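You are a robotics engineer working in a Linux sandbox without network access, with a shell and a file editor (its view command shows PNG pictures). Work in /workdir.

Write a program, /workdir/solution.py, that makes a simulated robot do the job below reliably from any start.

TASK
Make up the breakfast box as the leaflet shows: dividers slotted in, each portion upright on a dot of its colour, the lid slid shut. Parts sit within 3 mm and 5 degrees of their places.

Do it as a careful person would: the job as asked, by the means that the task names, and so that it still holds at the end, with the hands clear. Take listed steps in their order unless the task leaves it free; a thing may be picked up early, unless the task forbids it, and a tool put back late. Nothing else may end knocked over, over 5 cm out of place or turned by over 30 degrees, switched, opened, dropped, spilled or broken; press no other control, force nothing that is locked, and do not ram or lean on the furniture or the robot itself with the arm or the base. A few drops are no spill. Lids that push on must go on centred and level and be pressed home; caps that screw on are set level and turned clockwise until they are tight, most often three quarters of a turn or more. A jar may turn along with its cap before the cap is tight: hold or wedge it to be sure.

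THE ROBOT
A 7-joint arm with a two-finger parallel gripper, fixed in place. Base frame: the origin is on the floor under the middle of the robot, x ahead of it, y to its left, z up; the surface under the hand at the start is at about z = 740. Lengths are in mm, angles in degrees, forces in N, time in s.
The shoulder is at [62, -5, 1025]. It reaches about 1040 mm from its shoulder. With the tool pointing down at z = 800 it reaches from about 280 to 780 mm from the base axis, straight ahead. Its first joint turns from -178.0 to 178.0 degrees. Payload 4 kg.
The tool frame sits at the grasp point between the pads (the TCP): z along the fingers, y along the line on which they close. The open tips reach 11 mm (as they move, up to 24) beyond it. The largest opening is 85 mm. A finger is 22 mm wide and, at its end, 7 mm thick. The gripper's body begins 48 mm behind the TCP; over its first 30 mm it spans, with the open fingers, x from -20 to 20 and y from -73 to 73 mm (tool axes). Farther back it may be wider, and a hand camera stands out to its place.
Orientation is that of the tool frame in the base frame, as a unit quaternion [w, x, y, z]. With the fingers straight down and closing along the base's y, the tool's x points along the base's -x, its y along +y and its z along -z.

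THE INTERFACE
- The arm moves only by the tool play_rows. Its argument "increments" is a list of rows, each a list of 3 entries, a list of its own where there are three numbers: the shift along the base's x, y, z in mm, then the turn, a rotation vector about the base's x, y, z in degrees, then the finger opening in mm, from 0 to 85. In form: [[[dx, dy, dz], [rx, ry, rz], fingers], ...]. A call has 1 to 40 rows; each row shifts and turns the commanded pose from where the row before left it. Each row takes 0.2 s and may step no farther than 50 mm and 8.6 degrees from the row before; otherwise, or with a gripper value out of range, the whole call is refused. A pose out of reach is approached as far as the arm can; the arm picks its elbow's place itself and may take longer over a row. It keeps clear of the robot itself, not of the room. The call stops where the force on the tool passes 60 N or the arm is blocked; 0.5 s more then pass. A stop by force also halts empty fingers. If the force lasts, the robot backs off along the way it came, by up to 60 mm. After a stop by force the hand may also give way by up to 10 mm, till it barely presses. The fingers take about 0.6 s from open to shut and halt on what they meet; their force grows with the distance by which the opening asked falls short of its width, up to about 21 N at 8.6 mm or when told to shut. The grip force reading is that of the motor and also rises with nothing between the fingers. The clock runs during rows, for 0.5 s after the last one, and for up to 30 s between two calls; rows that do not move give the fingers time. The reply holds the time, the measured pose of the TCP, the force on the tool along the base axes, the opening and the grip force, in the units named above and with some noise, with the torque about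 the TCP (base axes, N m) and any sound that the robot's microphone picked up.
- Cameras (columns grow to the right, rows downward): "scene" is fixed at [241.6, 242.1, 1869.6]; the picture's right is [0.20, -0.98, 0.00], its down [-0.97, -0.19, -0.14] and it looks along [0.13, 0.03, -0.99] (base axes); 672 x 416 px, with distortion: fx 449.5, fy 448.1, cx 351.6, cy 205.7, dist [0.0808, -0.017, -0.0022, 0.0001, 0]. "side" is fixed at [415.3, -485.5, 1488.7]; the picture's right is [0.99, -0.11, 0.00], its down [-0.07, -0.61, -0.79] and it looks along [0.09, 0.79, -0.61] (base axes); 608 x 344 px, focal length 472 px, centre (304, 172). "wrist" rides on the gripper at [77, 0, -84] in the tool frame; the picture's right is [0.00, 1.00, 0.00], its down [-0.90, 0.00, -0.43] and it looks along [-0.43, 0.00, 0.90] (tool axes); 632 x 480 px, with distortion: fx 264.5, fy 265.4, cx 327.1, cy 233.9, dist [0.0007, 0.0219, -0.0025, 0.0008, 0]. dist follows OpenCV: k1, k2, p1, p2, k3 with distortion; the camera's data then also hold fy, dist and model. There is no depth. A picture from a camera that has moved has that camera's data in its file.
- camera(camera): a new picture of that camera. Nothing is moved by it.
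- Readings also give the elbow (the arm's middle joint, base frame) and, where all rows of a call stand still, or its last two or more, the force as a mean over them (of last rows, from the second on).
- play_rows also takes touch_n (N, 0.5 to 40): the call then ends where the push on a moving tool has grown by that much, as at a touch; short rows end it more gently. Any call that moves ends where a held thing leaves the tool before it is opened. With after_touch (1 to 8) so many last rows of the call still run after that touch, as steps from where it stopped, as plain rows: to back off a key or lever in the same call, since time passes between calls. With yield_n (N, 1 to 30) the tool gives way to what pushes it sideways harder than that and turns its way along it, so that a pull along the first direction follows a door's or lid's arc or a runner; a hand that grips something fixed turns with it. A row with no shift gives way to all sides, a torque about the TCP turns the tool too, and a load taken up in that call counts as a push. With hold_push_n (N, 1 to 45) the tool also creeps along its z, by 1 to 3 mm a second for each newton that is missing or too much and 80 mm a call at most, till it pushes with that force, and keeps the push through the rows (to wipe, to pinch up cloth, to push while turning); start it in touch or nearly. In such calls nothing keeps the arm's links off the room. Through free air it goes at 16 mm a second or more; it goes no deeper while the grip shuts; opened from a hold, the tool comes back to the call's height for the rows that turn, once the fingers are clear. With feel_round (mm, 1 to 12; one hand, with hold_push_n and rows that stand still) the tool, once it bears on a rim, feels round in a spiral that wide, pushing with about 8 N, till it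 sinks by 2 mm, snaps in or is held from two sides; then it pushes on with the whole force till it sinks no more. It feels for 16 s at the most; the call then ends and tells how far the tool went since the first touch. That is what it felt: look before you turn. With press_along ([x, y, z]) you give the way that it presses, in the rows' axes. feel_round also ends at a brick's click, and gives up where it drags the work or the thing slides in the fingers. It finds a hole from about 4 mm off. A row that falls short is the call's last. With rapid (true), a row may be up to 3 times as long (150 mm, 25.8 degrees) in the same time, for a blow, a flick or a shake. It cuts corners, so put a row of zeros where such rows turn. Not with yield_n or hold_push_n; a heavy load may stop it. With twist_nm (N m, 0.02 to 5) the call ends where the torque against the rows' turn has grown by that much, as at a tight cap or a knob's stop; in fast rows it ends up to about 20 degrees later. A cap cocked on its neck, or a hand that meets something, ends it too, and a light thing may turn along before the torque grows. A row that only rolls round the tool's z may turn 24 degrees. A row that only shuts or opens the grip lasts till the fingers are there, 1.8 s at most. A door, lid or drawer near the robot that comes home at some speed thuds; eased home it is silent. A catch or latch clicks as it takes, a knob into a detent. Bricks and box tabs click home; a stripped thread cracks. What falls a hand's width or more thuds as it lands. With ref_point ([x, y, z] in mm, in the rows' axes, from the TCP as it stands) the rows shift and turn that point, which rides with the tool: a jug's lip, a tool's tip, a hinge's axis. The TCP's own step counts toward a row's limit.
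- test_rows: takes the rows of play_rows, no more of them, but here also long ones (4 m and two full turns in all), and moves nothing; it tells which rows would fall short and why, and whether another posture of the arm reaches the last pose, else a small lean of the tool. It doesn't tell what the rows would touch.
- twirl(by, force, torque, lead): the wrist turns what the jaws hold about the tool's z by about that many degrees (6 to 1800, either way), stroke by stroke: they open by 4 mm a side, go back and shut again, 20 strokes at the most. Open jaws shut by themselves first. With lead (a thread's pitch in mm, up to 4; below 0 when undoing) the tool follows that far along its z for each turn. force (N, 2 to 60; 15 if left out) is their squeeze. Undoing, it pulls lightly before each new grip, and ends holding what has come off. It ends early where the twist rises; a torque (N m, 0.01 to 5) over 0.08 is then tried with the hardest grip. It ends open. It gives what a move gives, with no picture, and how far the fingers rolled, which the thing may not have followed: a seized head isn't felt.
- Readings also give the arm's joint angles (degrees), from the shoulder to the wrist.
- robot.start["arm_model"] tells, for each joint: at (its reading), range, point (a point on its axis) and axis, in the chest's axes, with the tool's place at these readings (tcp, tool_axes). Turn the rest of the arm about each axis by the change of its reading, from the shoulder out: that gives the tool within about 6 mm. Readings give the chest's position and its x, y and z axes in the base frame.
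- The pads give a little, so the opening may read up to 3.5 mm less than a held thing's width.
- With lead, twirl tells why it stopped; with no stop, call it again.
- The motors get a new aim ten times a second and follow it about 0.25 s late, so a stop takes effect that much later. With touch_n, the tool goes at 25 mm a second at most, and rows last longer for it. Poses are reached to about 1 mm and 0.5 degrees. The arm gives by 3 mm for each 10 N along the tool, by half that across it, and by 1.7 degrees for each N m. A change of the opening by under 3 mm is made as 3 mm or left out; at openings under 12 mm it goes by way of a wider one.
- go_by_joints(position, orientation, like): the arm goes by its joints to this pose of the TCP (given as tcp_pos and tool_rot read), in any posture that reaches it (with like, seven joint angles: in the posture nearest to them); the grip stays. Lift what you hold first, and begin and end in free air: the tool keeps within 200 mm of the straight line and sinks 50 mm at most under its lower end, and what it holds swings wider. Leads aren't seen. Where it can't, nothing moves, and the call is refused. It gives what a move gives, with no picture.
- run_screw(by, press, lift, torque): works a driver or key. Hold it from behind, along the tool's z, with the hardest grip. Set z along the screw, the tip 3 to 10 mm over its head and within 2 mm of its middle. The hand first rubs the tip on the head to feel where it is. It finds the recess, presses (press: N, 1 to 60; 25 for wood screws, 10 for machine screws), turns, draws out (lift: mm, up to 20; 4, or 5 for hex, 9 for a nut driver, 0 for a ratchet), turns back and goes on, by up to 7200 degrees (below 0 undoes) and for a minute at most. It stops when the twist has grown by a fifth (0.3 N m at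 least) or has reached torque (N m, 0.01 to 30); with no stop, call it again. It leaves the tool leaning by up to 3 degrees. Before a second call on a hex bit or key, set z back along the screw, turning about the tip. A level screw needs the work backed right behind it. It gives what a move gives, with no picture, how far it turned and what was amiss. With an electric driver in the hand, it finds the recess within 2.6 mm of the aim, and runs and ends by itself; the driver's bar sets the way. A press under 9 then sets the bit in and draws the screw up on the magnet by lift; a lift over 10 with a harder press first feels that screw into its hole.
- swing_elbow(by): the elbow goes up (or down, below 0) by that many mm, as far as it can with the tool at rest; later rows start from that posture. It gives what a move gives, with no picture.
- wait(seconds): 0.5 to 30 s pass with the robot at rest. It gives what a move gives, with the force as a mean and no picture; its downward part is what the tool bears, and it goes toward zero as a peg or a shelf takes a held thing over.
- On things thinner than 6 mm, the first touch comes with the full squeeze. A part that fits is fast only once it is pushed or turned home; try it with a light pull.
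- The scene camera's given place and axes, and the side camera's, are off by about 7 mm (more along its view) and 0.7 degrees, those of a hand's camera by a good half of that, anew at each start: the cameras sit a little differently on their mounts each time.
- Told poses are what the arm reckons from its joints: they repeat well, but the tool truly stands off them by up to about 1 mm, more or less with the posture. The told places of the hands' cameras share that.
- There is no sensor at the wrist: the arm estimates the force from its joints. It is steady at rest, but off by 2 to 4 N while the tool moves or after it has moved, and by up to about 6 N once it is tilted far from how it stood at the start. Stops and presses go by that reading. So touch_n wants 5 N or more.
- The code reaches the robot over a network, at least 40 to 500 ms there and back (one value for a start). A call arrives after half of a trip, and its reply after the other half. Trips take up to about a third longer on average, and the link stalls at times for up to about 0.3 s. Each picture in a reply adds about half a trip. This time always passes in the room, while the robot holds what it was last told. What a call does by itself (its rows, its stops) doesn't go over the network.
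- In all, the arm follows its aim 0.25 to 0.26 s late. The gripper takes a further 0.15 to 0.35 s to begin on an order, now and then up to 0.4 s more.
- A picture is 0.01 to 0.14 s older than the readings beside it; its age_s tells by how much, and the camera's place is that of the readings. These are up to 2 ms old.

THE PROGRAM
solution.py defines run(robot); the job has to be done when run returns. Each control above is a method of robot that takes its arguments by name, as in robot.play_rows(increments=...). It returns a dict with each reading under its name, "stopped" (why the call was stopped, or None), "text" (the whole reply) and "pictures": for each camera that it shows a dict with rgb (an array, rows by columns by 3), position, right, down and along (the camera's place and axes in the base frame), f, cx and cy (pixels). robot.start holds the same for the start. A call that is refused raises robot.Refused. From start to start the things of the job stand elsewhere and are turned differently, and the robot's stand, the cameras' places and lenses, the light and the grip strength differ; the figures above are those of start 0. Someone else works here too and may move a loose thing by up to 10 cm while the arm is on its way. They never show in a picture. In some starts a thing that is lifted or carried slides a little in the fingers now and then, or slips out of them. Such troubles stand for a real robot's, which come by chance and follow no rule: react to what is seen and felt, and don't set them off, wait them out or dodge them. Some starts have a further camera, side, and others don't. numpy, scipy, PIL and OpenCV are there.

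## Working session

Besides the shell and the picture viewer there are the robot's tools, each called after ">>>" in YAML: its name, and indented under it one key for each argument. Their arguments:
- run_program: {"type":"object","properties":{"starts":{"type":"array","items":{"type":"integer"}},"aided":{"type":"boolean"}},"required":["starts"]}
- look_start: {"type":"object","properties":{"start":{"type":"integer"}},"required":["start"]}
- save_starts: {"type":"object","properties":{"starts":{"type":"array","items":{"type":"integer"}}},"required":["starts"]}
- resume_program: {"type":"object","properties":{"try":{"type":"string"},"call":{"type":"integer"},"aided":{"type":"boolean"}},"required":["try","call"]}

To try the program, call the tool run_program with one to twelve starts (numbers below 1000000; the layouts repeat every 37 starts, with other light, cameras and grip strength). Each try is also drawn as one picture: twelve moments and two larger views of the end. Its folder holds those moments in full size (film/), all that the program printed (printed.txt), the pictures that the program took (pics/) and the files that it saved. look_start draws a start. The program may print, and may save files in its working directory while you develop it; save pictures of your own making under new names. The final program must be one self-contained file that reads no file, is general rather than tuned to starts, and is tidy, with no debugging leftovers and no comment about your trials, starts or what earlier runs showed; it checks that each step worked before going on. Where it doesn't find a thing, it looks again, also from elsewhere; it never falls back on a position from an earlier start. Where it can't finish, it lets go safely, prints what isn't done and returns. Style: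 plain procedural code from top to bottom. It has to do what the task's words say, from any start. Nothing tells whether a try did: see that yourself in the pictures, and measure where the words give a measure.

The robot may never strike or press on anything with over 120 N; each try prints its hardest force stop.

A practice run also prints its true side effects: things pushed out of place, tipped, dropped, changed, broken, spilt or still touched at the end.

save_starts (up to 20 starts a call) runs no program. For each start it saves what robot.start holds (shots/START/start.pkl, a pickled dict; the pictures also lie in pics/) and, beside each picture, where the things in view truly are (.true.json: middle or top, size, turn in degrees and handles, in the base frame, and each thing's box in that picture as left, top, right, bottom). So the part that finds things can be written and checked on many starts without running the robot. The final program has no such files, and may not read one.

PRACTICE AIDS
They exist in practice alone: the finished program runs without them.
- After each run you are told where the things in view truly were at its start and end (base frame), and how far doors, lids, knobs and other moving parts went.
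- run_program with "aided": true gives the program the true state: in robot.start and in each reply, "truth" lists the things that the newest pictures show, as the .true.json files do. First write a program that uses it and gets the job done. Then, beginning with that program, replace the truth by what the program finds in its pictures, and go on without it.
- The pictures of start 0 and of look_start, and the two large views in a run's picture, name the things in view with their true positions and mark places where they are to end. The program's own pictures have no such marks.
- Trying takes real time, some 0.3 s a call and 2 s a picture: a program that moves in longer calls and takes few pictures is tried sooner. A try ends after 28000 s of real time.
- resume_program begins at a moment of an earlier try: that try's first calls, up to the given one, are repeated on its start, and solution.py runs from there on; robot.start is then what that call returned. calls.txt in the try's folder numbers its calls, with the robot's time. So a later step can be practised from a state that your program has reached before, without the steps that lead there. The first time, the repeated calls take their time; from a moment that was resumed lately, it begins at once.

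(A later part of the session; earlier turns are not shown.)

```bash
cd /workdir && cat src/50_dividers.py src/80_lid.py | grep -v "debug" | cut -c1-125 | head -c 29500
```

```text
# ------------------------------------------------------------ the dividers

def fit_block(views, size, at, spread, reaches, hiding=()):
    """Fit a block to the edges in the views; spread is for its shift and turn in its own axes."""
    sights = sights_of(views, lambda x, eye: block_outline(nudged(at, x), size, eye, 4.0), seen_past(hiding))
    x, share = fit_outline(sights, spread, reaches)
    return nudged(at, x), share


def spot_dividers(views, index, taken):
    """The poses of the dividers of this kind that stand outside the solids taken, the nearest to the box first."""
    points = grid((-480, -280), (480, 100), 2.5, HIGH - 5)
    plans = [plan_view(view, colour_maps(view)["brown"], points) for view in views]
    walnut = np.min([np.where(seen, image, 1.0) for image, seen in plans], axis=0)
    walnut *= (sum(seen for _, seen in plans) > 0) & np.all([distance_to(solid, points) > 4 for solid in taken], axis=0)
    size = divider_size(index)
    end = size[0] / 2
    pattern = np.array([(x, y, weight / 16) for x in np.linspace(4 - end, end - 4, 16)
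                        for y, weight in ((0, 0.8), (-12, -0.3), (12, -0.3))]
                       + [(side * (end + more), 0, -0.02 * np.sign(more)) for side in (1, -1)
                          for more in (-10, -7, -4.5, -2, 2, 4.5, 7, 10)])
    scores, yaws = best_matches([cv2.GaussianBlur(walnut, (0, 0), 0.6)], [pattern], points, np.arange(0, 180, 1.0))
    found = []
    for _ in range(min(4, 5 - bench.dividers) if index else 1):
        at, score = peak_pose(scores, yaws, points)
        scores[distance_to(plate(at, index), points) < 25] = 0
        at, share = fit_block(views, size, shifted(at, Z * (2.5 - HIGH / 2)), [4, 2, 1, 0.3, 0.3, 1], (6, 3, 2),
                              [box_block()])
        found += [at] * bool(score > 0.35 and share > 0.5)
    return sorted(found, key=lambda at: np.linalg.norm(at.p - bench.box.p))


def find_dividers(index, taken=()):
    """The poses of the dividers of this kind that stand in their rack, the nearest to the box first."""
    racks = [(0, -110), (-290, -70)]
    for x, y in [racks[index > 0], racks[index == 0], (280, -100), (-200, -180), racks[index > 0]]:
        views = [look_at((x - 20, y - 20, 20), 300.0, 90.0, 18.0), look_at((x + 20, y, 20), 270.0, 70.0, 15.0)]
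        found = spot_dividers(views, index, [box_block(), *taken])
        if found:
            return found
    raise Trouble("no divider was found")


def rack_under(dividers, size):
    middle = np.mean([at.p for at in dividers], axis=0) * [1, 1, 0] + Z * (MAT + RACK_HEIGHT / 2)
    return block(pose(middle, dividers[0].R), np.zeros(3), (*size, RACK_HEIGHT))


def find_parts():
    """Note where the racks, the short dividers, the lid and the portions are."""
    long, = find_dividers(0)
    bench.racked = find_dividers(1, [block(long, np.zeros(3), (LONG + 10, 25, HIGH))])
    if len(bench.racked) < 4:
        raise Trouble("not all short dividers were found")
    bench.racks = [rack_under([long], LONG_RACK), rack_under(bench.racked, SHORT_RACK)]
    find_lid()
    bench.rack_home, bench.lid_home = bench.racks[1].pose.p, bench.lid
    survey()


def racked_plates():
    return [plate(at, 1) for at in bench.racked]


def lid_solids():
    return [block(bench.lid, np.zeros(3), LID), lid_handle(bench.lid)] if bench.lid else []


def divider_obstacles():
    return box_solids() + bench.racks + racked_plates() + lid_solids() + portion_solids()


def ground_under(solid):
    """The level of the mat, or of the table where the solid reaches lower than that."""
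    return TABLE if solid.pose.p[2] - np.abs(solid.pose.R[2]) @ solid.half < MAT - 4 else MAT


def face_hold(at, index, solids, least=8):
    """A way to take a divider by its faces, at least this deep from its top edge, or None.

    One that lies too flat for the hand is rolled up about its foot as the fingers close, and gives way as it does.
    """
    slot, ground = divider_slot(index), ground_under(plate(at, index))
    asides = (17.0, 30.0) if index else (0.0, 20.0, -20.0)
    for roll in (0.0, 15.0, 25.0, 35.0, 45.0):
        foot = nudged(at, [0, 0, -HIGH / 2, -roll * np.sign(at.R[2, 1]), 0, 0])
        rolled = nudged(foot, [0, 0, HIGH / 2, 0, 0, 0])
        if rolled.R[2, 2] <= 0.5:
            continue
        opening = round(12 + 2 * HIGH * math.sin(math.radians(roll)))
        give = HIGH * (1 - math.cos(math.radians(roll))) + tip_reach(THICK) - tip_reach(opening)
        for aside, tilt, yaw in itertools.product(asides, range(0, 45, 5), (0.0, 180.0)):
            R = tool_down(yaw, tilt)
            for depth in range(18, least - 1, -1):
                tip = Z * (HIGH / 2 - depth + 11 * abs(R[0, 2])) - aside * level(yaw)
                grip = pose(tip - R[:, 2] * tip_reach(THICK), R)
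                tool = chain(rolled, shifted(grip, -Z * give))
                puts = [chain(nudged(slot, [0, 0, 0, 0, 0, spin]), grip) for spin in (0, 180)]
                if not reachable(tool):
                    break
                if (all(clearance(shifted(tool, rolled.R[:, 2] * back), width, solids, ground) > 2.5
                        for back, width in ((0, opening), (0, THICK), (15, opening), (30, opening)))
                        and any(reachable(put) and clearance(put, 12.0, box_walls()) > 2.5 for put in puts)):
                    return SimpleNamespace(grip=shifted(grip, -Z * give / 3), tool=tool, opening=opening,
                                           way=rolled.R[:, 2])
    return None


def take_by_faces(at, index, hold):
    """Take a divider, and bring it upright."""
    travel(shifted(hold.tool, hold.way * 40 + Z * 20), opening=85.0)
    spread = [2 if index else 0.01, 2, 0.3, 0.01, 0.01, 0.5] if at.R[2, 2] > 0.9 else [0.3] * 6
    seen, share = fit_block([look()], divider_size(index), at, spread, (6, 3, 2), divider_obstacles())
    if share < 0.3:
        raise Trouble("the divider is no longer where it was")
    tool = chain(seen, chain(inverse(at), hold.tool))
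    set_fingers(hold.opening)
    reach_down(tool, 32.0 + hold.opening / 5, "divider", hold.way)
    bench.astray = at
    grasp("divider", plate(inverse(hold.grip), index), THICK, 0.0)
    move(shifted(tool, Z * 25), step=6.0)
    if hold.way[2] < 0.99:
        high = shifted(chain(arm.aim, arm.held.pose), Z * max(0.0, TRAVEL - arm.aim.p[2]))
        move(tool_for(high), tool_for(pose(high.p, turn(Z * heading(high.R[:, 0])))), step=15.0, swivel=5.0)
    put = tool_for(divider_slot(index))
    if not reachable(put) or clearance(put, 12.0, box_walls()) < 2.5:
        arm.held.pose = nudged(arm.held.pose, [0, 0, 0, 0, 0, 180])


def take_divider(index):
    bench.astray = bench.racks[min(index, 1)].pose
    at, *others = find_dividers(index)
    if index:
        bench.racked = others
    square = heading(divider_slot(index).R[:, 0])
    at = pose(at.p, turn(Z * (square + wrap(heading(at.R[:, 0]) - square, 180.0))))
    hold = face_hold(at, index, divider_obstacles())
    if not hold:
        raise Trouble("the divider is out of reach")
    take_by_faces(at, index, hold)


def held_end(view, side, nearest, least):
    """How far the held short divider's top is seen to end beyond where it should; 0 if no end shows.

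    Side 1 is the end under the hand camera. The top is plain, so the first step in colour along it is its end.
    """
    beyond, end = np.arange(nearest, 6.0, 0.2), side * np.sign(arm.held.pose.R[0, 0])
    points = [[(end * (SHORT / 2 + more), across, HIGH / 2) for across in np.linspace(-0.8, 0.8, 5)] for more in beyond]
    uv = project(view, place(chain(view.tool, arm.held.pose), points))
    per_pixel = len(beyond) / max(np.linalg.norm(uv[-1, 2] - uv[0, 2]), 1.0)
    slope = gaussian_filter1d(sample(view.rgb, uv).mean(axis=1), 1.2 * per_pixel, axis=0, order=1, mode="nearest")
    steps, _ = find_peaks(np.linalg.norm(slope, axis=1) * per_pixel, prominence=least)
    return beyond[steps[0]] if len(steps) else 0.0


def has_slid(view):
    """Whether the held short divider has slid down: then its end behind the fingers seems to lie nearer."""
    return held_end(view, -1, -22.0, 7.0) < -5


def measure_held_divider(view):
    seen, share = fit_block([view], 2 * arm.held.half, chain(view.tool, arm.held.pose),
                            [0.01, 0.5, 0.5, 0.1, 0.5, 0.3], (8, 4, 2))
    if share < 0.35:
        raise Trouble("the divider is not seen in the hand")
    arm.held.pose = chain(inverse(view.tool), seen)


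def check_divider(index):
    """See from above that a divider sits in its slots; in doubt, from all round."""
    free_hand()
    views = [look()]
    track_box(views[0])
    slot, spread = divider_slot(index), [0.5, 1, 2, 0.1, 0.5, 0.3]
    for again in (True, False):
        at, share = fit_block(views, divider_size(index), slot, spread, (8, 4, 2), box_solids())
        if share > 0.4 and np.linalg.norm(at.p - slot.p) < 2.8:
            return
        if again:
            views += views_round(slot.p, 240.0, 60.0)
    raise Trouble("the divider does not sit in its slots")


def level_divider(index):
    """Press the held divider on the box's rim: that levels it in the fingers, and tells how deep it sits in them."""
    x, y = (INNER + WALL / 2) * ((-1, 0) if index else (0, -1))
    rest = pose(place(bench.box, [x, y, RIM + HIGH / 2]), divider_slot(index).R)
    travel(tool_for(shifted(rest, Z * 30)))
    move(tool_for(shifted(rest, -Z * 12)), step=2.5, touch_n=6.0)
    move(shifted(arm.aim, -Z * 12), step=2.5)
    now = chain(arm.at, arm.held.pose)
    arm.held.pose = chain(inverse(arm.at), pose([*now.p[:2], rest.p[2]], turn(Z * heading(now.R[:, 0]))))
    move(shifted(arm.aim, Z * 35), step=6.0)


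def lower_divider(index, tries):
    """Bring the held divider in askew, square it between the walls and lower it; True if it got into its slots."""
    def over_slot(height, yaw):
        return tool_for(nudged(divider_slot(index), [0, 0, height, 0, 0, yaw]))

    if index:
        ahead = arm.held.pose.R[:, 0] * np.sign(arm.held.pose.R[0, 0])
        arm.held.pose = shifted(arm.held.pose, ahead * held_end(look(), 1, -7.0, 3.0))
    skew = (25.0 if index else 15.0) * (-1) ** tries
    skew = max((skew, -skew), key=lambda yaw: min(reach_margin(over_slot(76, yaw)), 3.0 if tries else np.inf))
    travel(over_slot(76, skew))
    view = look()
    if index and tries < 2 and has_slid(view):
        return False
    measure_held_divider(view)
    track_box(view)
    travel(over_slot(76, skew))
    if not move(over_slot(46, skew), step=5.0, touch_n=8.0):
        move(over_slot(46, skew / 2), over_slot(46, 0), swivel=2.5)
        move(over_slot(-1.5, 0), step=3.0, touch_n=12.0)
        if (arm.at.p - over_slot(0, 0).p)[2] < 22:
            return True
        move(over_slot(48, 0), step=5.0)
        move(over_slot(48, skew), step=5.0, swivel=2.5)
    move(over_slot(100, skew), step=5.0)
    track_box(look())
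    return False


def press_divider(index):
    """Press a divider that sticks in its slots down with both fingertips."""
    slot, opening = divider_slot(index), 70.0
    for along in (0.0, 0.0, 0.0) if index else (0.0, 90.0, -90.0, 0.0, -90.0, 90.0, 0.0):
        turns = [slot.R @ tool_down(yaw, tilt) for tilt in range(0, 25, 5) for yaw in (90, -90)]
        tools = [pose(place(slot, [along, 0, HIGH / 2]) - R[:, 2] * tip_reach(opening), R) for R in turns]
        for tool in list(filter(reachable, tools))[:1]:
            travel(shifted(tool, Z * 40), opening=opening)
            move(shifted(tool, -Z * 3), step=3.0, touch_n=18.0)
            height = (arm.at.p - tool.p)[2]
            move(shifted(tool, Z * 40), step=8.0)
            if height < 1.5 and not along:
                return
    raise Trouble("the divider sticks in its slots")


def slot_divider(index):
    if bench.astray:
        recover_divider(index)
    else:
        take_divider(index)
    for tries in range(5):
        if lower_divider(index, tries):
            bench.astray = chain(arm.at, arm.held.pose)
            release(10.0)
            if local(divider_slot(index), bench.astray.p)[2] > 2:
                press_divider(index)
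            check_divider(index)
            bench.astray, bench.dividers = None, index + 1
            return
        level_divider(index)
    raise Trouble("the divider does not go down into its slots")


# ----------------------------------------------------------------- the lid

def lid_handle(at):
    return block(at, Z * (LID[2] + HANDLE[2]) / 2, HANDLE)


def fit_lid(views, at, spread, reaches, hiding=()):
    """Fit the lid's plate and handle to the edges in the views; spread is for its shift and turn in its own axes."""
    plate = sights_of(views, lambda x, eye: block_outline(nudged(at, x), LID, eye, 6.0), seen_past(hiding))
    handle = sights_of(views, lambda x, eye: block_outline(lid_handle(nudged(at, x)).pose, HANDLE, eye, 3.0))
    x, share = fit_outline(plate + handle, spread, reaches)
    return nudged(at, x), share


def lid_at_rest(handle):
    """How the lid lies on what is under it, with its handle about at this pose."""
    flat = pose(handle.p * [1, 1, 0], turn(Z * heading(handle.R[:, 0])))
    plan = grid(-LID[:2] / 2, LID[:2] / 2, 4.0, 0.0).reshape(-1, 3)
    relief = relief_under(place(flat, plan), box_solids() + bench.racks)
    along, across, height = linprog(Z, A_ub=-plan - Z, b_ub=-relief, bounds=(None, None)).x
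    R = flat.R @ turn(np.degrees(np.arctan([across, -along, 0])))
    middle = handle.p - R[:, 2] * (LID[2] + HANDLE[2]) / 2
    return pose([*middle[:2], height + LID[2] / 2], R)


def spot_handle(views):
    """The pose of the lid's handle, a walnut block amid plain wood at any height, or None."""
    walnuts, woods = [walnut_in(view) for view in views], maps_of(views, "wood")
    core = np.array([(x, y, 0.1) for x in np.linspace(-20, 20, 5) for y in (-3, 3)])
    ring = ring_outline(np.zeros(3), 1.0, 16)[0]
    patterns = [np.vstack([core, ring * [40, 22, 0] - Z / 16]), ring * [55, 40, 0] + Z / 32]
    matches = []
    for height in np.linspace(MAT, RIM, 6) + LID[2] + HANDLE[2] / 2:
        points = grid((-480, -330), (560, 100), 4.0, height)
        plans = [mean_plan(views, images, points) for images in (walnuts, woods)]
        matches.append(peak_pose(*best_matches(plans, patterns, points, np.arange(-90, 90, 6.0)), points))
    fits = [fit_block(views, HANDLE, at, [4, 4, 6, 5, 5, 5], (6, 4, 2, 2)) for at, score in matches if score > 0.9]
    return max(fits, key=lambda fit: fit[1])[0] if fits else None


def spot_lid(views):
    """The pose of the lid, taken as level where that fits nearly as well as a slant; or None."""
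    handle = spot_handle(views)
    if not handle:
        return None
    flat = pose(handle.p - Z * (LID[2] + HANDLE[2]) / 2, turn(Z * heading(handle.R[:, 0])))
    fits = []
    for (start, slant), yaw in itertools.product(((flat, 0.01), (flat, 1.5), (lid_at_rest(handle), 1.0)), (0, 4, -4)):
        at, share = fit_lid(views, nudged(start, [0, 0, 0, 0, 0, yaw]), [3, 3, 3, 2 * slant, slant, 3], (12, 8, 4, 2),
                            box_walls())
        fits.append((share - 0.05 * (slant > 0.5), at))
    share, at = max(fits, key=lambda fit: fit[0])
    return at if share > 0.62 else None


def find_lid():
    for x, y in ((0, -190), (250, -90), (0, -30), (-250, -170), (0, -190)):
        bench.lid = spot_lid([look_at((x + more, y, 0), 330.0, 90.0, 15.0) for more in (-40, 40)])
        if bench.lid:
            return
    raise Trouble("the lid was not found")


def lid_depth(at):
    """How far a lid's corners may reach into the grooves; 0 unless it lies in the box's mouth, lower than the rim."""
    along, across, up = local(at, place(bench.box, [MOUTH, 0, RIM]))
    return max(0.0, along + LID[0] / 2 + 12) if abs(across) < 6 and 1 < up < 18 else 0.0


def lid_is_in():
    return bool(bench.lid) and lid_depth(bench.lid) > 85 and angle_between(bench.lid.R[:, 2], Z) < 4.5


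def lid_place(along):
    """The lid in the box's grooves, its middle this far along."""
    return chain(bench.box, pose([along, 0, GROOVE + LID[2] / 2], np.eye(3)))


def lid_entering(depth, inset, rise, skew):
    """The lid askew at the box's mouth, its front corner leading and the other one a little higher.

    The leading corner is this deep in the box and this high over the sill; at the mouth,
    the lid's side is this far from the wall of the front groove.
    """
    across = inset + depth * math.tan(math.radians(skew)) - LID[1] / 2 - LID_PLAY
    corner = pose([MOUTH - depth, across, GROOVE + rise], turn(-Z * skew) @ turn(X * skew / 10))
    return chain(bench.box, chain(corner, pose(LID / 2, np.eye(3))))


def lid_over_rim(grip, side):
    """The lid just over the box and off to one side, where the hand camera sees the other side's rim."""
    return nudged(lid_place(190.0 if grip.R[0, 0] < 0 else 80.0), [0, 24.0 * side, 19.0, 0, 0, 0])


def lid_hold(yaws, tilts, places):
    """Of these ways to hold the handle, the one with which the arm best reaches the lid and then places(grip)."""
    holds = []
    for yaw, tilt in itertools.product(yaws, tilts):
        R, width = tool_down(yaw, tilt), HANDLE[0 if yaw % 180 else 1]
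        grip = pose(Z * (LID[2] / 2 + 2.5 + 11 * abs(R[2, 0])) - R[:, 2] * tip_reach(width), R)
        tools = [chain(at, grip) for at in (bench.lid, shifted(bench.lid, Z * 80), *places(grip))]
        margins = [min(reach_margin(tool), clearance(tool, width + 17, box_walls(), TABLE) + 5) for tool in tools]
        merit = min(8.0, *margins) - abs(tilt) / 10 - 20 * shunned(tools[0]) - 20 * shunned(tools[1])
        holds.append(SimpleNamespace(grip=grip, width=width, merit=merit))
    return max(holds, key=lambda hold: hold.merit)


def sliding_hold():
    return lid_hold((180, 0), range(-10, 35, 5),
                    lambda grip: (lid_entering(-10, 8, 19, 7), lid_over_rim(grip, 1), lid_place(135.0)))


def take_lid(hold):
    """Take the lid by its handle and lift it; one that hangs in the box's mouth is levelled and drawn out first."""
    travel(shifted(chain(bench.lid, hold.grip), Z * 70), opening=85.0)
    seen, share = fit_lid([look()], bench.lid, [2, 2, 0.3, 0.01, 0.01, 0.5], (6, 3, 2), box_walls())
    if share < 0.5:
        raise Trouble("the lid is no longer where it was")
    tool = chain(seen, hold.grip)
    set_fingers(hold.width + 17)
    reach_down(tool, 28.0, "lid's handle", seen.R[:, 2])
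    bench.lid = None
    grasp("lid", block(inverse(hold.grip), np.zeros(3), LID), hold.width, hold.width - 15)
    if 0 < lid_depth(seen) < 90:
        eased = pose([*seen.p[:2], lid_place(0.0).p[2]], turn(Z * heading(seen.R[:, 0])))
        move(tool_for(eased), tool_for(shifted(eased, bench.box.R[:, 0] * lid_depth(seen))), step=4.0)
    move(shifted(arm.aim, Z * 80), step=8.0)


def lay_lid_back():
    """Bring a lid that lies badly for the arm back to where it first lay."""
    home, above = bench.lid_home, shifted(bench.lid_home, Z * 80)
    take_lid(lid_hold(range(0, 360, 90), range(-40, 45, 5), lambda grip: (home, above)))
    if move(tool_for(above), step=15.0, swivel=4.0):
        raise Trouble("the lid could not be brought back")
    lower(tool_for(home), 25.0, 8.0)
    release(11.0)
    find_lid()


def measure_held_lid(view):
    seen, share = fit_lid([view], chain(view.tool, arm.held.pose), [2, 1, 2, 1, 2, 1], (10, 5, 3, 2))
    if share < 0.5:
        raise Trouble("the lid is not seen in the hand")
    arm.held.pose = chain(inverse(view.tool), seen)


def arm_solids():
    """Blocks round the arm's three long links."""
    joints = [shoulder(), place(arm.base, arm.reading["elbow"]), place(arm.at, -Z * WRIST_TO_TCP), arm.at.p]
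    return [block(stand((a + b) / 2, unit(b - a)), np.zeros(3), (150, 150, np.linalg.norm(b - a) + 120))
            for a, b in zip(joints, joints[1:])]


def overview():
    """The scene camera's view, and a test for what the arm leaves open in it."""
    settle()
    return make_view(arm.robot.camera(camera="scene")["pictures"]["scene"], False), seen_past(arm_solids())


def box_drift(before):
    """How far the box has been pushed along since this overview; 0 where the arm hides it."""
    (first, was_open), (second, is_open) = before, overview()
    points = place(bench.box, grid((-150, -44), (60, 45), 4.0, 40.0)).reshape(-1, 3)
    points = points[was_open(first, points) & is_open(second, points)]
    if len(points) < 150:
        return 0.0
    old = shade(sample(first.rgb, project(first, points)))
    shifts = np.arange(0.0, 61.0, 1.0)
    changes = np.array([shade(sample(second.rgb, project(second, points - shift * bench.box.R[:, 0]))) - old
                        for shift in shifts])
    drift = shifts[np.abs(changes - np.median(changes, axis=1, keepdims=True)).mean(axis=(1, 2)).argmin()]
    return drift


def sight_mouth():
    """Measure the box past both sides of the held lid, with the arm much as it will stand to slide it in."""
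    views = []
    for side in (1, -1):
        move(tool_for(lid_over_rim(inverse(arm.held.pose), side)), step=20.0)
        raise_elbow()
        views.append(look())
        measure_held_lid(views[-1])
    old = bench.box
    at, share = fit_box(views, bench.box)
    if share < 0.5:
        raise Trouble("the box is not seen beside the lid")
    bench.box = at


def enter_lid():
    """Set one corner of the lid against its groove, square the lid up and slide it in till the box bears it."""
    sight_mouth()
    move(tool_for(lid_entering(-10, 8, 19, 7)), step=15.0)
    measure_held_lid(look())
    outside = tool_for(lid_entering(-10, 8, 3, 7))
    move(outside, step=5.0)
    before = overview()
    stopped = None
    for way in ((8, 8, 3, 7), (8, 8, 0, 7), (8, -2, 0, 7), (16, -2, 0, 5), (26, -1.2, 0, 0)):
        stopped = stopped or move(tool_for(lid_entering(*way)), step=2.0, swivel=0.6, touch_n=15.0)
    bench.box = nudged(bench.box, [0, -0.6, 0, 0, 0, -0.35])
    for along in (MOUTH + LID[0] / 2 - 30, 260.0, 200.0, 135.0):
        stopped = stopped or move(tool_for(lid_place(along)), step=5.0, touch_n=15.0)
        if stopped or (along > 150 and box_drift(before) > 14):
            break
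    else:
        _, share = fit_box([look()], bench.box)
        if share > 0.35:
            bench.lid = lid_place(along)
            return release(11.0)
    move(tool_for(lid_place(MOUTH + LID[0] / 2 + 20)), step=8.0)
    raise Trouble("the lid did not run into its grooves")


def lid_gap():
    """Measure from above how far the lid is from shut."""
    free_hand()
    along = local(bench.box, bench.lid.p)[0]
    view = look_at(place(bench.box, [along / 2 - 20, 0, RIM]), 260.0, 90.0, 20.0)
    track_box(view)
    starts = [lid_handle(lid_place(along + more)).pose for more in (0, 10, -10, 20, 30)]
    handle, share = max((fit_block([view], HANDLE, start, [5, 1, 1, 0.01, 0.01, 0.01], (8, 4, 2)) for start in starts),
                        key=lambda fit: fit[1])
    if share < 0.5:
        bench.lid = None
        raise Trouble("the lid is not seen on the box")
    along = local(bench.box, handle.p)[0]
    bench.lid = lid_place(along)
    return along - LID_SHUT


def push_lid(gap):
    """Push the lid home by its handle with the fingers shut."""
    start, end = LID_SHUT + gap + 7, LID_SHUT - 2.5

    def pusher(along, R):
        tip = np.array([along + HANDLE[0] / 2 + 11, 0, GROOVE + LID[2] + 4 + 7 * abs(R[1, 2])])
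        return chain(bench.box, pose(tip - R[:, 2] * tip_reach(0.0), R))

    def merit(R):
        margins = [reach_margin(shifted(pusher(along, R), Z * up)) for along in (start, end) for up in (0, 45)]
        return min(8.0, *margins) - angle_between(R[:, 2], -Z) / 10

    R = max((turn(X * lean) @ tool_down(yaw) for yaw in (0.0, 180.0) for lean in range(0, 35, 5)), key=merit)
    travel(shifted(pusher(start, R), Z * 45), opening=0.0)
    reach_down(pusher(start, R), 25.0, "lid's handle")
    if not move(pusher(min(start, LID_SHUT + 8), R), step=5.0, touch_n=25.0):
        move(pusher(end, R), step=2.0, touch_n=25.0)
    settle()
    along = LID_SHUT + max(0.0, local(bench.box, arm.at.p)[0] - local(bench.box, pusher(LID_SHUT, R).p)[0])
    bench.lid = lid_place(along)
    move(pusher(along + 5, R), step=5.0)


def shut_lid():
    if not lid_is_in():
        find_lid()
        track_box()
    if not lid_is_in():
        if sliding_hold().merit < 0 and np.linalg.norm(bench.lid.p - bench.lid_home.p) > 10:
            lay_lid_back()
        take_lid(sliding_hold())
        enter_lid()
    for _ in range(3):
        gap = lid_gap()
        if gap < 1.0:
            return
        push_lid(gap)
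    raise Trouble("the lid does not slide home")
```

```bash
cd /workdir && python3 final.py && rm -rf src_bak9 && cp -r src src_bak9 && cp solution.py solution_clean9.py && grep -c "debug\|open(\|pickle" solution.py
```

```text
undefined set()
lines 2554 long []
1
```

>>> run_program:
  starts: [1029,1030,1031,1032,1033,1034,1035,1036,1037,1038]

```text
start 1029: the program ran to its end; ended at 1386 s after 740 calls; force stops 0; side effects: none; picture: runs/064_start1029/film.png
truly, at the start (base frame, mm): long divider middle [265.0, 420.0, 770.0], turned -45.0 degrees; short divider middle [33.0, 688.0, 770.0], turned 45.0 degrees; short divider middle [63.0, 658.0, 770.0], turned 45.0 degrees; short divider middle [93.0, 629.0, 770.0], turned 45.0 degrees; short divider middle [122.0, 599.0, 770.0], turned 45.0 degrees; strawberry jam jar middle [363.0, 160.0, 772.0], turned 51.0 degrees; marmalade jar middle [612.0, 253.0, 772.0], turned -54.0 degrees; plum jam jar middle [715.0, 176.0, 763.0], turned 145.0 degrees; nut spread jar middle [540.0, 99.0, 772.0], turned 89.0 degrees; biscuit roll middle [593.0, 327.0, 772.0], turned -112.0 degrees; green tea tin middle [642.0, 100.0, 758.0], turned -137.0 degrees; ground coffee tin middle [546.0, 206.0, 771.0], turned -167.0 degrees; creamer tub middle [388.0, 100.0, 769.0], turned 121.0 degrees; creamer tub middle [492.0, 292.0, 769.0], turned 11.0 degrees; sugar drum middle [400.0, 218.0, 769.0], turned -149.0 degrees; sliding lid middle [198.0, 354.0, 760.0], turned -45.0 degrees
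truly, at the end (base frame, mm): long divider middle [334.0, 490.0, 772.0], turned -45.0 degrees; short divider middle [401.0, 422.0, 772.0], turned 44.0 degrees; short divider middle [356.0, 467.0, 772.0], turned 44.0 degrees; short divider middle [311.0, 513.0, 772.0], turned 45.0 degrees; short divider middle [266.0, 559.0, 772.0], turned 45.0 degrees; strawberry jam jar middle [267.0, 603.0, 778.0], turned 67.0 degrees; marmalade jar middle [312.0, 557.0, 778.0], turned 80.0 degrees; plum jam jar middle [357.0, 512.0, 778.0], turned -140.0 degrees; nut spread jar middle [401.0, 467.0, 778.0], turned -137.0 degrees; biscuit roll middle [446.0, 421.0, 778.0], turned 112.0 degrees; green tea tin middle [221.0, 558.0, 777.0], turned -63.0 degrees; ground coffee tin middle [267.0, 512.0, 777.0], turned -123.0 degrees; creamer tub middle [312.0, 467.0, 775.0], turned -164.0 degrees; creamer tub middle [356.0, 421.0, 775.0], turned 56.0 degrees; sugar drum middle [402.0, 377.0, 775.0], turned 45.0 degrees; sliding lid middle [336.0, 487.0, 818.0], turned -45.0 degrees
Trouble: the red portion is no longer where it was
The breakfast box is made up.

start 1030: the program ran to its end; ended at 1630 s after 861 calls; force stops 0; side effects: none; picture: runs/064_start1030/film.png
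truly, at the start (base frame, mm): long divider middle [371.0, 314.0, 770.0], turned -45.0 degrees; short divider middle [139.0, 582.0, 770.0], turned 45.0 degrees; short divider middle [169.0, 552.0, 770.0], turned 45.0 degrees; short divider middle [199.0, 523.0, 770.0], turned 45.0 degrees; short divider middle [228.0, 493.0, 770.0], turned 45.0 degrees; strawberry jam jar middle [710.0, 31.0, 772.0], turned 65.0 degrees; marmalade jar middle [848.0, 85.0, 759.0], turned 47.0 degrees; plum jam jar middle [585.0, 115.0, 772.0], turned -159.0 degrees; nut spread jar middle [552.0, -10.0, 772.0], turned -117.0 degrees; biscuit roll middle [690.0, -32.0, 767.0], turned -133.0 degrees; green tea tin middle [790.0, 35.0, 758.0], turned -136.0 degrees; ground coffee tin middle [588.0, -59.0, 771.0], turned 134.0 degrees; creamer tub middle [631.0, 52.0, 769.0], turned -22.0 degrees; creamer tub middle [595.0, 197.0, 769.0], turned 35.0 degrees; sugar drum middle [519.0, 130.0, 769.0], turned -45.0 degrees; sliding lid middle [304.0, 247.0, 760.0], turned -45.0 degrees
truly, at the end (base frame, mm): long divider middle [440.0, 384.0, 772.0], turned -45.0 degrees; short divider middle [508.0, 316.0, 772.0], turned 45.0 degrees; short divider middle [463.0, 361.0, 772.0], turned 45.0 degrees; short divider middle [417.0, 407.0, 772.0], turned 45.0 degrees; short divider middle [373.0, 452.0, 772.0], turned 45.0 degrees; strawberry jam jar middle [373.0, 497.0, 778.0], turned -161.0 degrees; marmalade jar middle [418.0, 452.0, 778.0], turned 28.0 degrees; plum jam jar middle [463.0, 406.0, 778.0], turned -70.0 degrees; nut spread jar middle [508.0, 361.0, 778.0], turned 14.0 degrees; biscuit roll middle [552.0, 315.0, 778.0], turned -86.0 degrees; green tea tin middle [327.0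, 453.0, 777.0], turned -71.0 degrees; ground coffee tin middle [372.0, 408.0, 777.0], turned -92.0 degrees; creamer tub middle [418.0, 361.0, 775.0], turned 29.0 degrees; creamer tub middle [462.0, 316.0, 775.0], turned 80.0 degrees; sugar drum middle [507.0, 271.0, 775.0], turned 90.0 degrees; sliding lid middle [442.0, 381.0, 818.0], turned -45.0 degrees
Trouble: the orange portion slipped out of the fingers
Trouble: the green portion slipped out of the fingers
The breakfast box is made up.

start 1031: the program ran to its end; ended at 1212 s after 684 calls; force stops 0; side effects: none; picture: runs/064_start1031/film.png
truly, at the start (base frame, mm): long divider middle [335.0, 420.0, 770.0], turned -45.0 degrees; short divider middle [104.0, 688.0, 770.0], turned 45.0 degrees; short divider middle [134.0, 658.0, 770.0], turned 45.0 degrees; short divider middle [163.0, 629.0, 770.0], turned 45.0 degrees; short divider middle [193.0, 599.0, 770.0], turned 45.0 degrees; strawberry jam jar middle [773.0, 129.0, 763.0], turned -40.0 degrees; marmalade jar middle [480.0, 238.0, 772.0], turned 70.0 degrees; plum jam jar middle [560.0, 31.0, 772.0], turned 32.0 degrees; nut spread jar middle [545.0, 169.0, 772.0], turned 24.0 degrees; biscuit roll middle [716.0, 259.0, 772.0], turned -9.0 degrees; green tea tin middle [484.0, 69.0, 771.0], turned 134.0 degrees; ground coffee tin middle [649.0, 70.0, 766.0], turned -74.0 degrees; creamer tub middle [569.0, 327.0, 769.0], turned 144.0 degrees; creamer tub middle [459.0, 142.0, 769.0], turned -117.0 degrees; sugar drum middle [601.0, 253.0, 769.0], turned 77.0 degrees; sliding lid middle [269.0, 353.0, 760.0], turned -45.0 degrees
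truly, at the end (base frame, mm): long divider middle [405.0, 490.0, 772.0], turned -45.0 degrees; short divider middle [473.0, 422.0, 772.0], turned 45.0 degrees; short divider middle [428.0, 467.0, 772.0], turned 45.0 degrees; short divider middle [382.0, 513.0, 772.0], turned 45.0 degrees; short divider middle [337.0, 558.0, 772.0], turned 45.0 degrees; strawberry jam jar middle [338.0, 604.0, 778.0], turned 96.0 degrees; marmalade jar middle [383.0, 559.0, 778.0], turned -65.0 degrees; plum jam jar middle [428.0, 512.0, 778.0], turned 168.0 degrees; nut spread jar middle [474.0, 468.0, 778.0], turned -111.0 degrees; biscuit roll middle [518.0, 423.0, 778.0], turned 36.0 degrees; green tea tin middle [293.0, 559.0, 777.0], turned -177.0 degrees; ground coffee tin middle [338.0, 513.0, 777.0], turned 147.0 degrees; creamer tub middle [428.0, 423.0, 775.0], turned 9.0 degrees; creamer tub middle [382.0, 468.0, 775.0], turned -75.0 degrees; sugar drum middle [474.0, 376.0, 775.0], turned 32.0 degrees; sliding lid middle [408.0, 487.0, 818.0], turned -45.0 degrees
Trouble: the green portion was missed
Trouble: the white portion slipped out of the fingers
The breakfast box is made up.

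start 1032: the program ran to its end; ended at 1525 s after 810 calls; force stops 0; side effects: none; picture: runs/064_start1032/film.png
truly, at the start (base frame, mm): long divider middle [300.0, 385.0, 770.0], turned -45.0 degrees; short divider middle [69.0, 653.0, 770.0], turned 45.0 degrees; short divider middle [98.0, 623.0, 770.0], turned 45.0 degrees; short divider middle [128.0, 593.0, 770.0], turned 45.0 degrees; short divider middle [158.0, 564.0, 770.0], turned 45.0 degrees; strawberry jam jar middle [482.0, 87.0, 772.0], turned 29.0 degrees; marmalade jar middle [609.0, 121.0, 772.0], turned 170.0 degrees; plum jam jar middle [649.0, 40.0, 763.0], turned 113.0 degrees; nut spread jar middle [596.0, -13.0, 759.0], turned 46.0 degrees; biscuit roll middle [549.0, 189.0, 772.0], turned 139.0 degrees; green tea tin middle [772.0, 151.0, 759.0], turned 36.0 degrees; ground coffee tin middle [628.0, 271.0, 771.0], turned -103.0 degrees; creamer tub middle [503.0, 262.0, 769.0], turned 13.0 degrees; creamer tub middle [426.0, 121.0, 769.0], turned 87.0 degrees; sugar drum middle [454.0, 28.0, 769.0], turned -39.0 degrees; sliding lid middle [233.0, 318.0, 760.0], turned -45.0 degrees
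truly, at the end (base frame, mm): long divider middle [370.0, 455.0, 772.0], turned -45.0 degrees; short divider middle [437.0, 387.0, 772.0], turned 45.0 degrees; short divider middle [393.0, 432.0, 772.0], turned 45.0 degrees; short divider middle [347.0, 478.0, 772.0], turned 45.0 degrees; short divider middle [302.0, 523.0, 772.0], turned 45.0 degrees; strawberry jam jar middle [302.0, 568.0, 778.0], turned 167.0 degrees; marmalade jar middle [348.0, 523.0, 778.0], turned -55.0 degrees; plum jam jar middle [393.0, 477.0, 778.0], turned -172.0 degrees; nut spread jar middle [437.0, 432.0, 778.0], turned 132.0 degrees; biscuit roll middle [482.0, 387.0, 778.0], turned 4.0 degrees; green tea tin middle [257.0, 524.0, 777.0], turned 27.0 degrees; ground coffee tin middle [302.0, 479.0, 777.0], turned -58.0 degrees; creamer tub middle [347.0, 433.0, 775.0], turned -123.0 degrees; creamer tub middle [393.0, 387.0, 775.0], turned -153.0 degrees; sugar drum middle [438.0, 341.0, 775.0], turned 6.0 degrees; sliding lid middle [372.0, 452.0, 818.0], turned -45.0 degrees
Trouble: the red portion is no longer where it was
The breakfast box is made up.

start 1033: the program ran to its end; ended at 1377 s after 736 calls; force stops 0; side effects: none; picture: runs/064_start1033/film.png
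truly, at the start (base frame, mm): long divider middle [406.0, 420.0, 770.0], turned -45.0 degrees; short divider middle [175.0, 688.0, 770.0], turned 45.0 degrees; short divider middle [204.0, 658.0, 770.0], turned 45.0 degrees; short divider middle [234.0, 629.0, 770.0], turned 45.0 degrees; short divider middle [264.0, 599.0, 770.0], turned 45.0 degrees; strawberry jam jar middle [723.0, 275.0, 772.0], turned 112.0 degrees; marmalade jar middle [572.0, 158.0, 772.0], turned -163.0 degrees; plum jam jar middle [602.0, 290.0, 772.0], turned -118.0 degrees; nut spread jar middle [675.0, 189.0, 772.0], turned 166.0 degrees; biscuit roll middle [602.0, 58.0, 772.0], turned -133.0 degrees; green tea tin middle [691.0, 5.0, 758.0], turned 53.0 degrees; ground coffee tin middle [758.0, 57.0, 762.0], turned 20.0 degrees; creamer tub middle [662.0, 345.0, 769.0], turned -69.0 degrees; creamer tub middle [813.0, 167.0, 764.0], turned -85.0 degrees; sugar drum middle [680.0, 97.0, 769.0], turned 155.0 degrees; sliding lid middle [339.0, 353.0, 760.0], turned -45.0 degrees
truly, at the end (base frame, mm): long divider middle [475.0, 490.0, 772.0], turned -45.0 degrees; short divider middle [543.0, 423.0, 772.0], turned 45.0 degrees; short divider middle [498.0, 468.0, 772.0], turned 45.0 degrees; short divider middle [453.0, 514.0, 772.0], turned 45.0 degrees; short divider middle [408.0, 559.0, 772.0], turned 45.0 degrees; strawberry jam jar middle [408.0, 604.0, 778.0], turned -173.0 degrees; marmalade jar middle [453.0, 557.0, 778.0], turned -28.0 degrees; plum jam jar middle [498.0, 513.0, 778.0], turned 16.0 degrees; nut spread jar middle [544.0, 467.0, 778.0], turned -58.0 degrees; biscuit roll middle [589.0, 423.0, 778.0], turned 2.0 degrees; green tea tin middle [363.0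, 559.0, 777.0], turned 108.0 degrees; ground coffee tin middle [408.0, 514.0, 777.0], turned -25.0 degrees; creamer tub middle [499.0, 423.0, 775.0], turned 36.0 degrees; creamer tub middle [453.0, 468.0, 775.0], turned 145.0 degrees; sugar drum middle [543.0, 378.0, 775.0], turned -70.0 degrees; sliding lid middle [478.0, 487.0, 818.0], turned -45.0 degrees
The breakfast box is made up.

start 1034: the program ran to its end; ended at 7061 s after 3926 calls; force stops 0; side effects: none; picture: runs/064_start1034/film.png
truly, at the start (base frame, mm): long divider middle [441.0, 385.0, 770.0], turned -45.0 degrees; short divider middle [210.0, 653.0, 770.0], turned 45.0 degrees; short divider middle [240.0, 623.0, 770.0], turned 45.0 degrees; short divider middle [270.0, 593.0, 770.0], turned 45.0 degrees; short divider middle [299.0, 564.0, 770.0], turned 45.0 degrees; strawberry jam jar middle [665.0, 105.0, 772.0], turned 50.0 degrees; marmalade jar middle [846.0, 95.0, 759.0], turned 43.0 degrees; plum jam jar middle [726.0, 165.0, 772.0], turned 42.0 degrees; nut spread jar middle [600.0, 215.0, 772.0], turned -7.0 degrees; biscuit roll middle [700.0, 311.0, 772.0], turned -45.0 degrees; green tea tin middle [634.0, 49.0, 771.0], turned 152.0 degrees; ground coffee tin middle [854.0, 214.0, 771.0], turned 74.0 degrees; creamer tub middle [577.0, 88.0, 769.0], turned -115.0 degrees; creamer tub middle [652.0, 270.0, 769.0], turned 43.0 degrees; sugar drum middle [733.0, -34.0, 760.0], turned -142.0 degrees; sliding lid middle [375.0, 318.0, 760.0], turned -45.0 degrees
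truly, at the end (base frame, mm): long divider middle [511.0, 455.0, 772.0], turned -45.0 degrees; short divider middle [579.0, 387.0, 772.0], turned 45.0 degrees; short divider middle [534.0, 433.0, 772.0], turned 45.0 degrees; short divider middle [488.0, 478.0, 772.0], turned 45.0 degrees; short divider middle [444.0, 523.0, 772.0], turned 45.0 degrees; strawberry jam jar middle [443.0, 569.0, 778.0], turned -85.0 degrees; marmalade jar middle [744.0, 247.0, 772.0], turned -161.0 degrees; plum jam jar middle [726.0, 165.0, 772.0], turned 42.0 degrees; nut spread jar middle [600.0, 215.0, 772.0], turned -7.0 degrees; biscuit roll middle [700.0, 311.0, 772.0], turned -45.0 degrees; green tea tin middle [634.0, 49.0, 771.0], turned 152.0 degrees; ground coffee tin middle [854.0, 214.0, 771.0], turned 74.0 degrees; creamer tub middle [577.0, 88.0, 769.0], turned -115.0 degrees; creamer tub middle [652.0, 270.0, 769.0], turned 43.0 degrees; sugar drum middle [733.0, -34.0, 760.0], turned -142.0 degrees; sliding lid middle [375.0, 318.0, 760.0], turned -45.0 degrees
Trouble: the orange portion is no longer where it was
Trouble: the orange portion is not yet on its dot
Trouble: the orange portion is not yet on its dot
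Trouble: the orange portion is not yet on its dot
Trouble: the orange portion is not yet on its dot
Trouble: the orange portion is not yet on its dot
Trouble: the orange portion is not yet on its dot
Trouble: the orange portion is not yet on its dot
Trouble: the orange portion is not yet on its dot
Trouble: the orange portion is not yet on its dot
Trouble: the orange portion is not yet on its dot
Trouble: the orange portion is not yet on its dot
Not done: the orange portion, the purple portion, the brown portion, the yellow portion, the green portion, the black portion, the white portion, the white portion, the pink portion, checking the portions, the lid

start 1035: the program ran to its end; ended at 1464 s after 856 calls; force stops 0; side effects: none; picture: runs/064_start1035/film.png
truly, at the start (base frame, mm): long divider middle [406.0, 420.0, 770.0], turned -45.0 degrees; short divider middle [175.0, 688.0, 770.0], turned 45.0 degrees; short divider middle [204.0, 658.0, 770.0], turned 45.0 degrees; short divider middle [234.0, 629.0, 770.0], turned 45.0 degrees; short divider middle [264.0, 599.0, 770.0], turned 45.0 degrees; strawberry jam jar middle [720.0, 36.0, 763.0], turned -174.0 degrees; marmalade jar middle [677.0, 133.0, 772.0], turned -19.0 degrees; plum jam jar middle [657.0, 268.0, 772.0], turned 65.0 degrees; nut spread jar middle [797.0, 115.0, 759.0], turned -132.0 degrees; biscuit roll middle [690.0, 341.0, 772.0], turned 55.0 degrees; green tea tin middle [718.0, 206.0, 771.0], turned -177.0 degrees; ground coffee tin middle [720.0, 291.0, 771.0], turned -45.0 degrees; creamer tub middle [590.0, 191.0, 769.0], turned -161.0 degrees; creamer tub middle [619.0, 84.0, 769.0], turned 99.0 degrees; sugar drum middle [554.0, 236.0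, 769.0], turned -45.0 degrees; sliding lid middle [339.0, 353.0, 760.0], turned -45.0 degrees
truly, at the end (base frame, mm): long divider middle [475.0, 490.0, 772.0], turned -45.0 degrees; short divider middle [543.0, 422.0, 772.0], turned 45.0 degrees; short divider middle [498.0, 467.0, 772.0], turned 45.0 degrees; short divider middle [452.0, 513.0, 772.0], turned 45.0 degrees; short divider middle [407.0, 558.0, 772.0], turned 45.0 degrees; strawberry jam jar middle [407.0, 602.0, 778.0], turned 21.0 degrees; marmalade jar middle [452.0, 558.0, 778.0], turned -155.0 degrees; plum jam jar middle [497.0, 512.0, 778.0], turned -161.0 degrees; nut spread jar middle [542.0, 467.0, 778.0], turned -124.0 degrees; biscuit roll middle [587.0, 422.0, 778.0], turned -20.0 degrees; green tea tin middle [363.0, 558.0, 777.0], turned -132.0 degrees; ground coffee tin middle [407.0, 513.0, 777.0], turned 147.0 degrees; creamer tub middle [497.0, 422.0, 775.0], turned 154.0 degrees; creamer tub middle [452.0, 466.0, 775.0], turned -125.0 degrees; sugar drum middle [542.0, 376.0, 775.0], turned -91.0 degrees; sliding lid middle [478.0, 487.0, 818.0], turned -45.0 degrees
Trouble: the brown portion is no longer where it was
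Trouble: the fingers met something beside the brown portion
The breakfast box is made up.

start 1036: the program ran to its end; ended at 1531 s after 702 calls; force stops 0; side effects: none; picture: runs/064_start1036/film.png
truly, at the start (base frame, mm): long divider middle [371.0, 385.0, 770.0], turned -45.0 degrees; short divider middle [139.0, 653.0, 770.0], turned 45.0 degrees; short divider middle [169.0, 623.0, 770.0], turned 45.0 degrees; short divider middle [199.0, 593.0, 770.0], turned 45.0 degrees; short divider middle [229.0, 564.0, 770.0], turned 45.0 degrees; strawberry jam jar middle [757.0, 62.0, 759.0], turned -130.0 degrees; marmalade jar middle [769.0, 214.0, 772.0], turned 84.0 degrees; plum jam jar middle [473.0, 84.0, 772.0], turned -92.0 degrees; nut spread jar middle [516.0, 136.0, 772.0], turned -19.0 degrees; biscuit roll middle [523.0, 45.0, 772.0], turned -140.0 degrees; green tea tin middle [833.0, 160.0, 762.0], turned 0.0 degrees; ground coffee tin middle [695.0, 179.0, 771.0], turned -130.0 degrees; creamer tub middle [581.0, 107.0, 769.0], turned -167.0 degrees; creamer tub middle [614.0, 273.0, 769.0], turned 114.0 degrees; sugar drum middle [552.0, 201.0, 769.0], turned 122.0 degrees; sliding lid middle [304.0, 318.0, 760.0], turned -45.0 degrees
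truly, at the end (base frame, mm): long divider middle [440.0, 454.0, 772.0], turned -45.0 degrees; short divider middle [508.0, 387.0, 772.0], turned 45.0 degrees; short divider middle [463.0, 432.0, 772.0], turned 45.0 degrees; short divider middle [417.0, 477.0, 772.0], turned 45.0 degrees; short divider middle [373.0, 522.0, 772.0], turned 45.0 degrees; strawberry jam jar middle [372.0, 567.0, 778.0], turned -109.0 degrees; marmalade jar middle [417.0, 523.0, 778.0], turned 159.0 degrees; plum jam jar middle [464.0, 477.0, 778.0], turned -152.0 degrees; nut spread jar middle [509.0, 432.0, 778.0], turned 116.0 degrees; biscuit roll middle [553.0, 387.0, 778.0], turned -4.0 degrees; green tea tin middle [328.0, 523.0, 777.0], turned -180.0 degrees; ground coffee tin middle [372.0, 478.0, 777.0], turned 6.0 degrees; creamer tub middle [418.0, 431.0, 775.0], turned -32.0 degrees; creamer tub middle [464.0, 387.0, 775.0], turned 159.0 degrees; sugar drum middle [508.0, 342.0, 775.0], turned -103.0 degrees; sliding lid middle [444.0, 452.0, 818.0], turned -45.0 degrees
The breakfast box is made up.

start 1037: the program ran to its end; ended at 1219 s after 624 calls; force stops 0; side effects: none; picture: runs/064_start1037/film.png
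truly, at the start (base frame, mm): long divider middle [300.0, 385.0, 770.0], turned -45.0 degrees; short divider middle [69.0, 653.0, 770.0], turned 45.0 degrees; short divider middle [98.0, 623.0, 770.0], turned 45.0 degrees; short divider middle [128.0, 593.0, 770.0], turned 45.0 degrees; short divider middle [158.0, 564.0, 770.0], turned 45.0 degrees; strawberry jam jar middle [609.0, -37.0, 763.0], turned -59.0 degrees; marmalade jar middle [687.0, 61.0, 763.0], turned 151.0 degrees; plum jam jar middle [594.0, 175.0, 772.0], turned 83.0 degrees; nut spread jar middle [399.0, 136.0, 772.0], turned 104.0 degrees; biscuit roll middle [559.0, 311.0, 772.0], turned -45.0 degrees; green tea tin middle [478.0, 82.0, 771.0], turned -78.0 degrees; ground coffee tin middle [501.0, 235.0, 771.0], turned -133.0 degrees; creamer tub middle [695.0, 176.0, 769.0], turned 107.0 degrees; creamer tub middle [571.0, 83.0, 769.0], turned 164.0 degrees; sugar drum middle [448.0, 201.0, 769.0], turned -45.0 degrees; sliding lid middle [233.0, 318.0, 760.0], turned -45.0 degrees
truly, at the end (base frame, mm): long divider middle [368.0, 454.0, 772.0], turned -45.0 degrees; short divider middle [436.0, 386.0, 772.0], turned 45.0 degrees; short divider middle [391.0, 431.0, 772.0], turned 45.0 degrees; short divider middle [346.0, 476.0, 772.0], turned 45.0 degrees; short divider middle [300.0, 522.0, 772.0], turned 45.0 degrees; strawberry jam jar middle [300.0, 568.0, 778.0], turned 139.0 degrees; marmalade jar middle [346.0, 523.0, 778.0], turned -134.0 degrees; plum jam jar middle [390.0, 477.0, 778.0], turned 172.0 degrees; nut spread jar middle [435.0, 432.0, 778.0], turned -122.0 degrees; biscuit roll middle [480.0, 386.0, 778.0], turned -90.0 degrees; green tea tin middle [255.0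, 523.0, 777.0], turned 57.0 degrees; ground coffee tin middle [299.0, 476.0, 777.0], turned 92.0 degrees; creamer tub middle [390.0, 386.0, 775.0], turned -29.0 degrees; creamer tub middle [344.0, 432.0, 775.0], turned 29.0 degrees; sugar drum middle [435.0, 342.0, 775.0], turned 85.0 degrees; sliding lid middle [371.0, 451.0, 818.0], turned -45.0 degrees
The breakfast box is made up.

start 1038: the program ran to its end; ended at 1345 s after 731 calls; force stops 0; side effects: none; picture: runs/064_start1038/film.png
truly, at the start (base frame, mm): long divider middle [434.0, 10.0, 770.0], turned -90.0 degrees; short divider middle [460.0, 363.0, 770.0], turned 0.0 degrees; short divider middle [460.0, 321.0, 770.0], turned 0.0 degrees; short divider middle [460.0, 279.0, 770.0], turned 0.0 degrees; short divider middle [460.0, 237.0, 770.0], turned 0.0 degrees; strawberry jam jar middle [450.0, -438.0, 772.0], turned -154.0 degrees; marmalade jar middle [581.0, -428.0, 772.0], turned 107.0 degrees; plum jam jar middle [507.0, -290.0, 772.0], turned 85.0 degrees; nut spread jar middle [426.0, -238.0, 772.0], turned 84.0 degrees; biscuit roll middle [587.0, -246.0, 772.0], turned 25.0 degrees; green tea tin middle [468.0, -361.0, 771.0], turned -161.0 degrees; ground coffee tin middle [577.0, -357.0, 771.0], turned -62.0 degrees; creamer tub middle [516.0, -438.0, 769.0], turned 122.0 degrees; creamer tub middle [347.0, -321.0, 769.0], turned 52.0 degrees; sugar drum middle [391.0, -430.0, 769.0], turned -180.0 degrees; sliding lid middle [340.0, 10.0, 760.0], turned -90.0 degrees
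truly, at the end (base frame, mm): long divider middle [532.0, 10.0, 772.0], turned -90.0 degrees; short divider middle [531.0, -86.0, 772.0], turned 0.0 degrees; short divider middle [532.0, -22.0, 772.0], turned 0.0 degrees; short divider middle [533.0, 42.0, 772.0], turned 0.0 degrees; short divider middle [533.0, 106.0, 772.0], turned 0.0 degrees; strawberry jam jar middle [565.0, 137.0, 778.0], turned 56.0 degrees; marmalade jar middle [565.0, 74.0, 778.0], turned -29.0 degrees; plum jam jar middle [565.0, 9.0, 778.0], turned -54.0 degrees; nut spread jar middle [564.0, -54.0, 778.0], turned 39.0 degrees; biscuit roll middle [563.0, -119.0, 778.0], turned -20.0 degrees; green tea tin middle [502.0, 139.0, 777.0], turned -27.0 degrees; ground coffee tin middle [501.0, 75.0, 777.0], turned 56.0 degrees; creamer tub middle [501.0, -53.0, 775.0], turned -147.0 degrees; creamer tub middle [500.0, 10.0, 775.0], turned -174.0 degrees; sugar drum middle [499.0, -118.0, 775.0], turned -135.0 degrees; sliding lid middle [532.0, 6.0, 818.0], turned -90.0 degrees
Trouble: the black portion slipped out of the fingers
Trouble: the lid slipped out of the fingers
The breakfast box is made up.
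```

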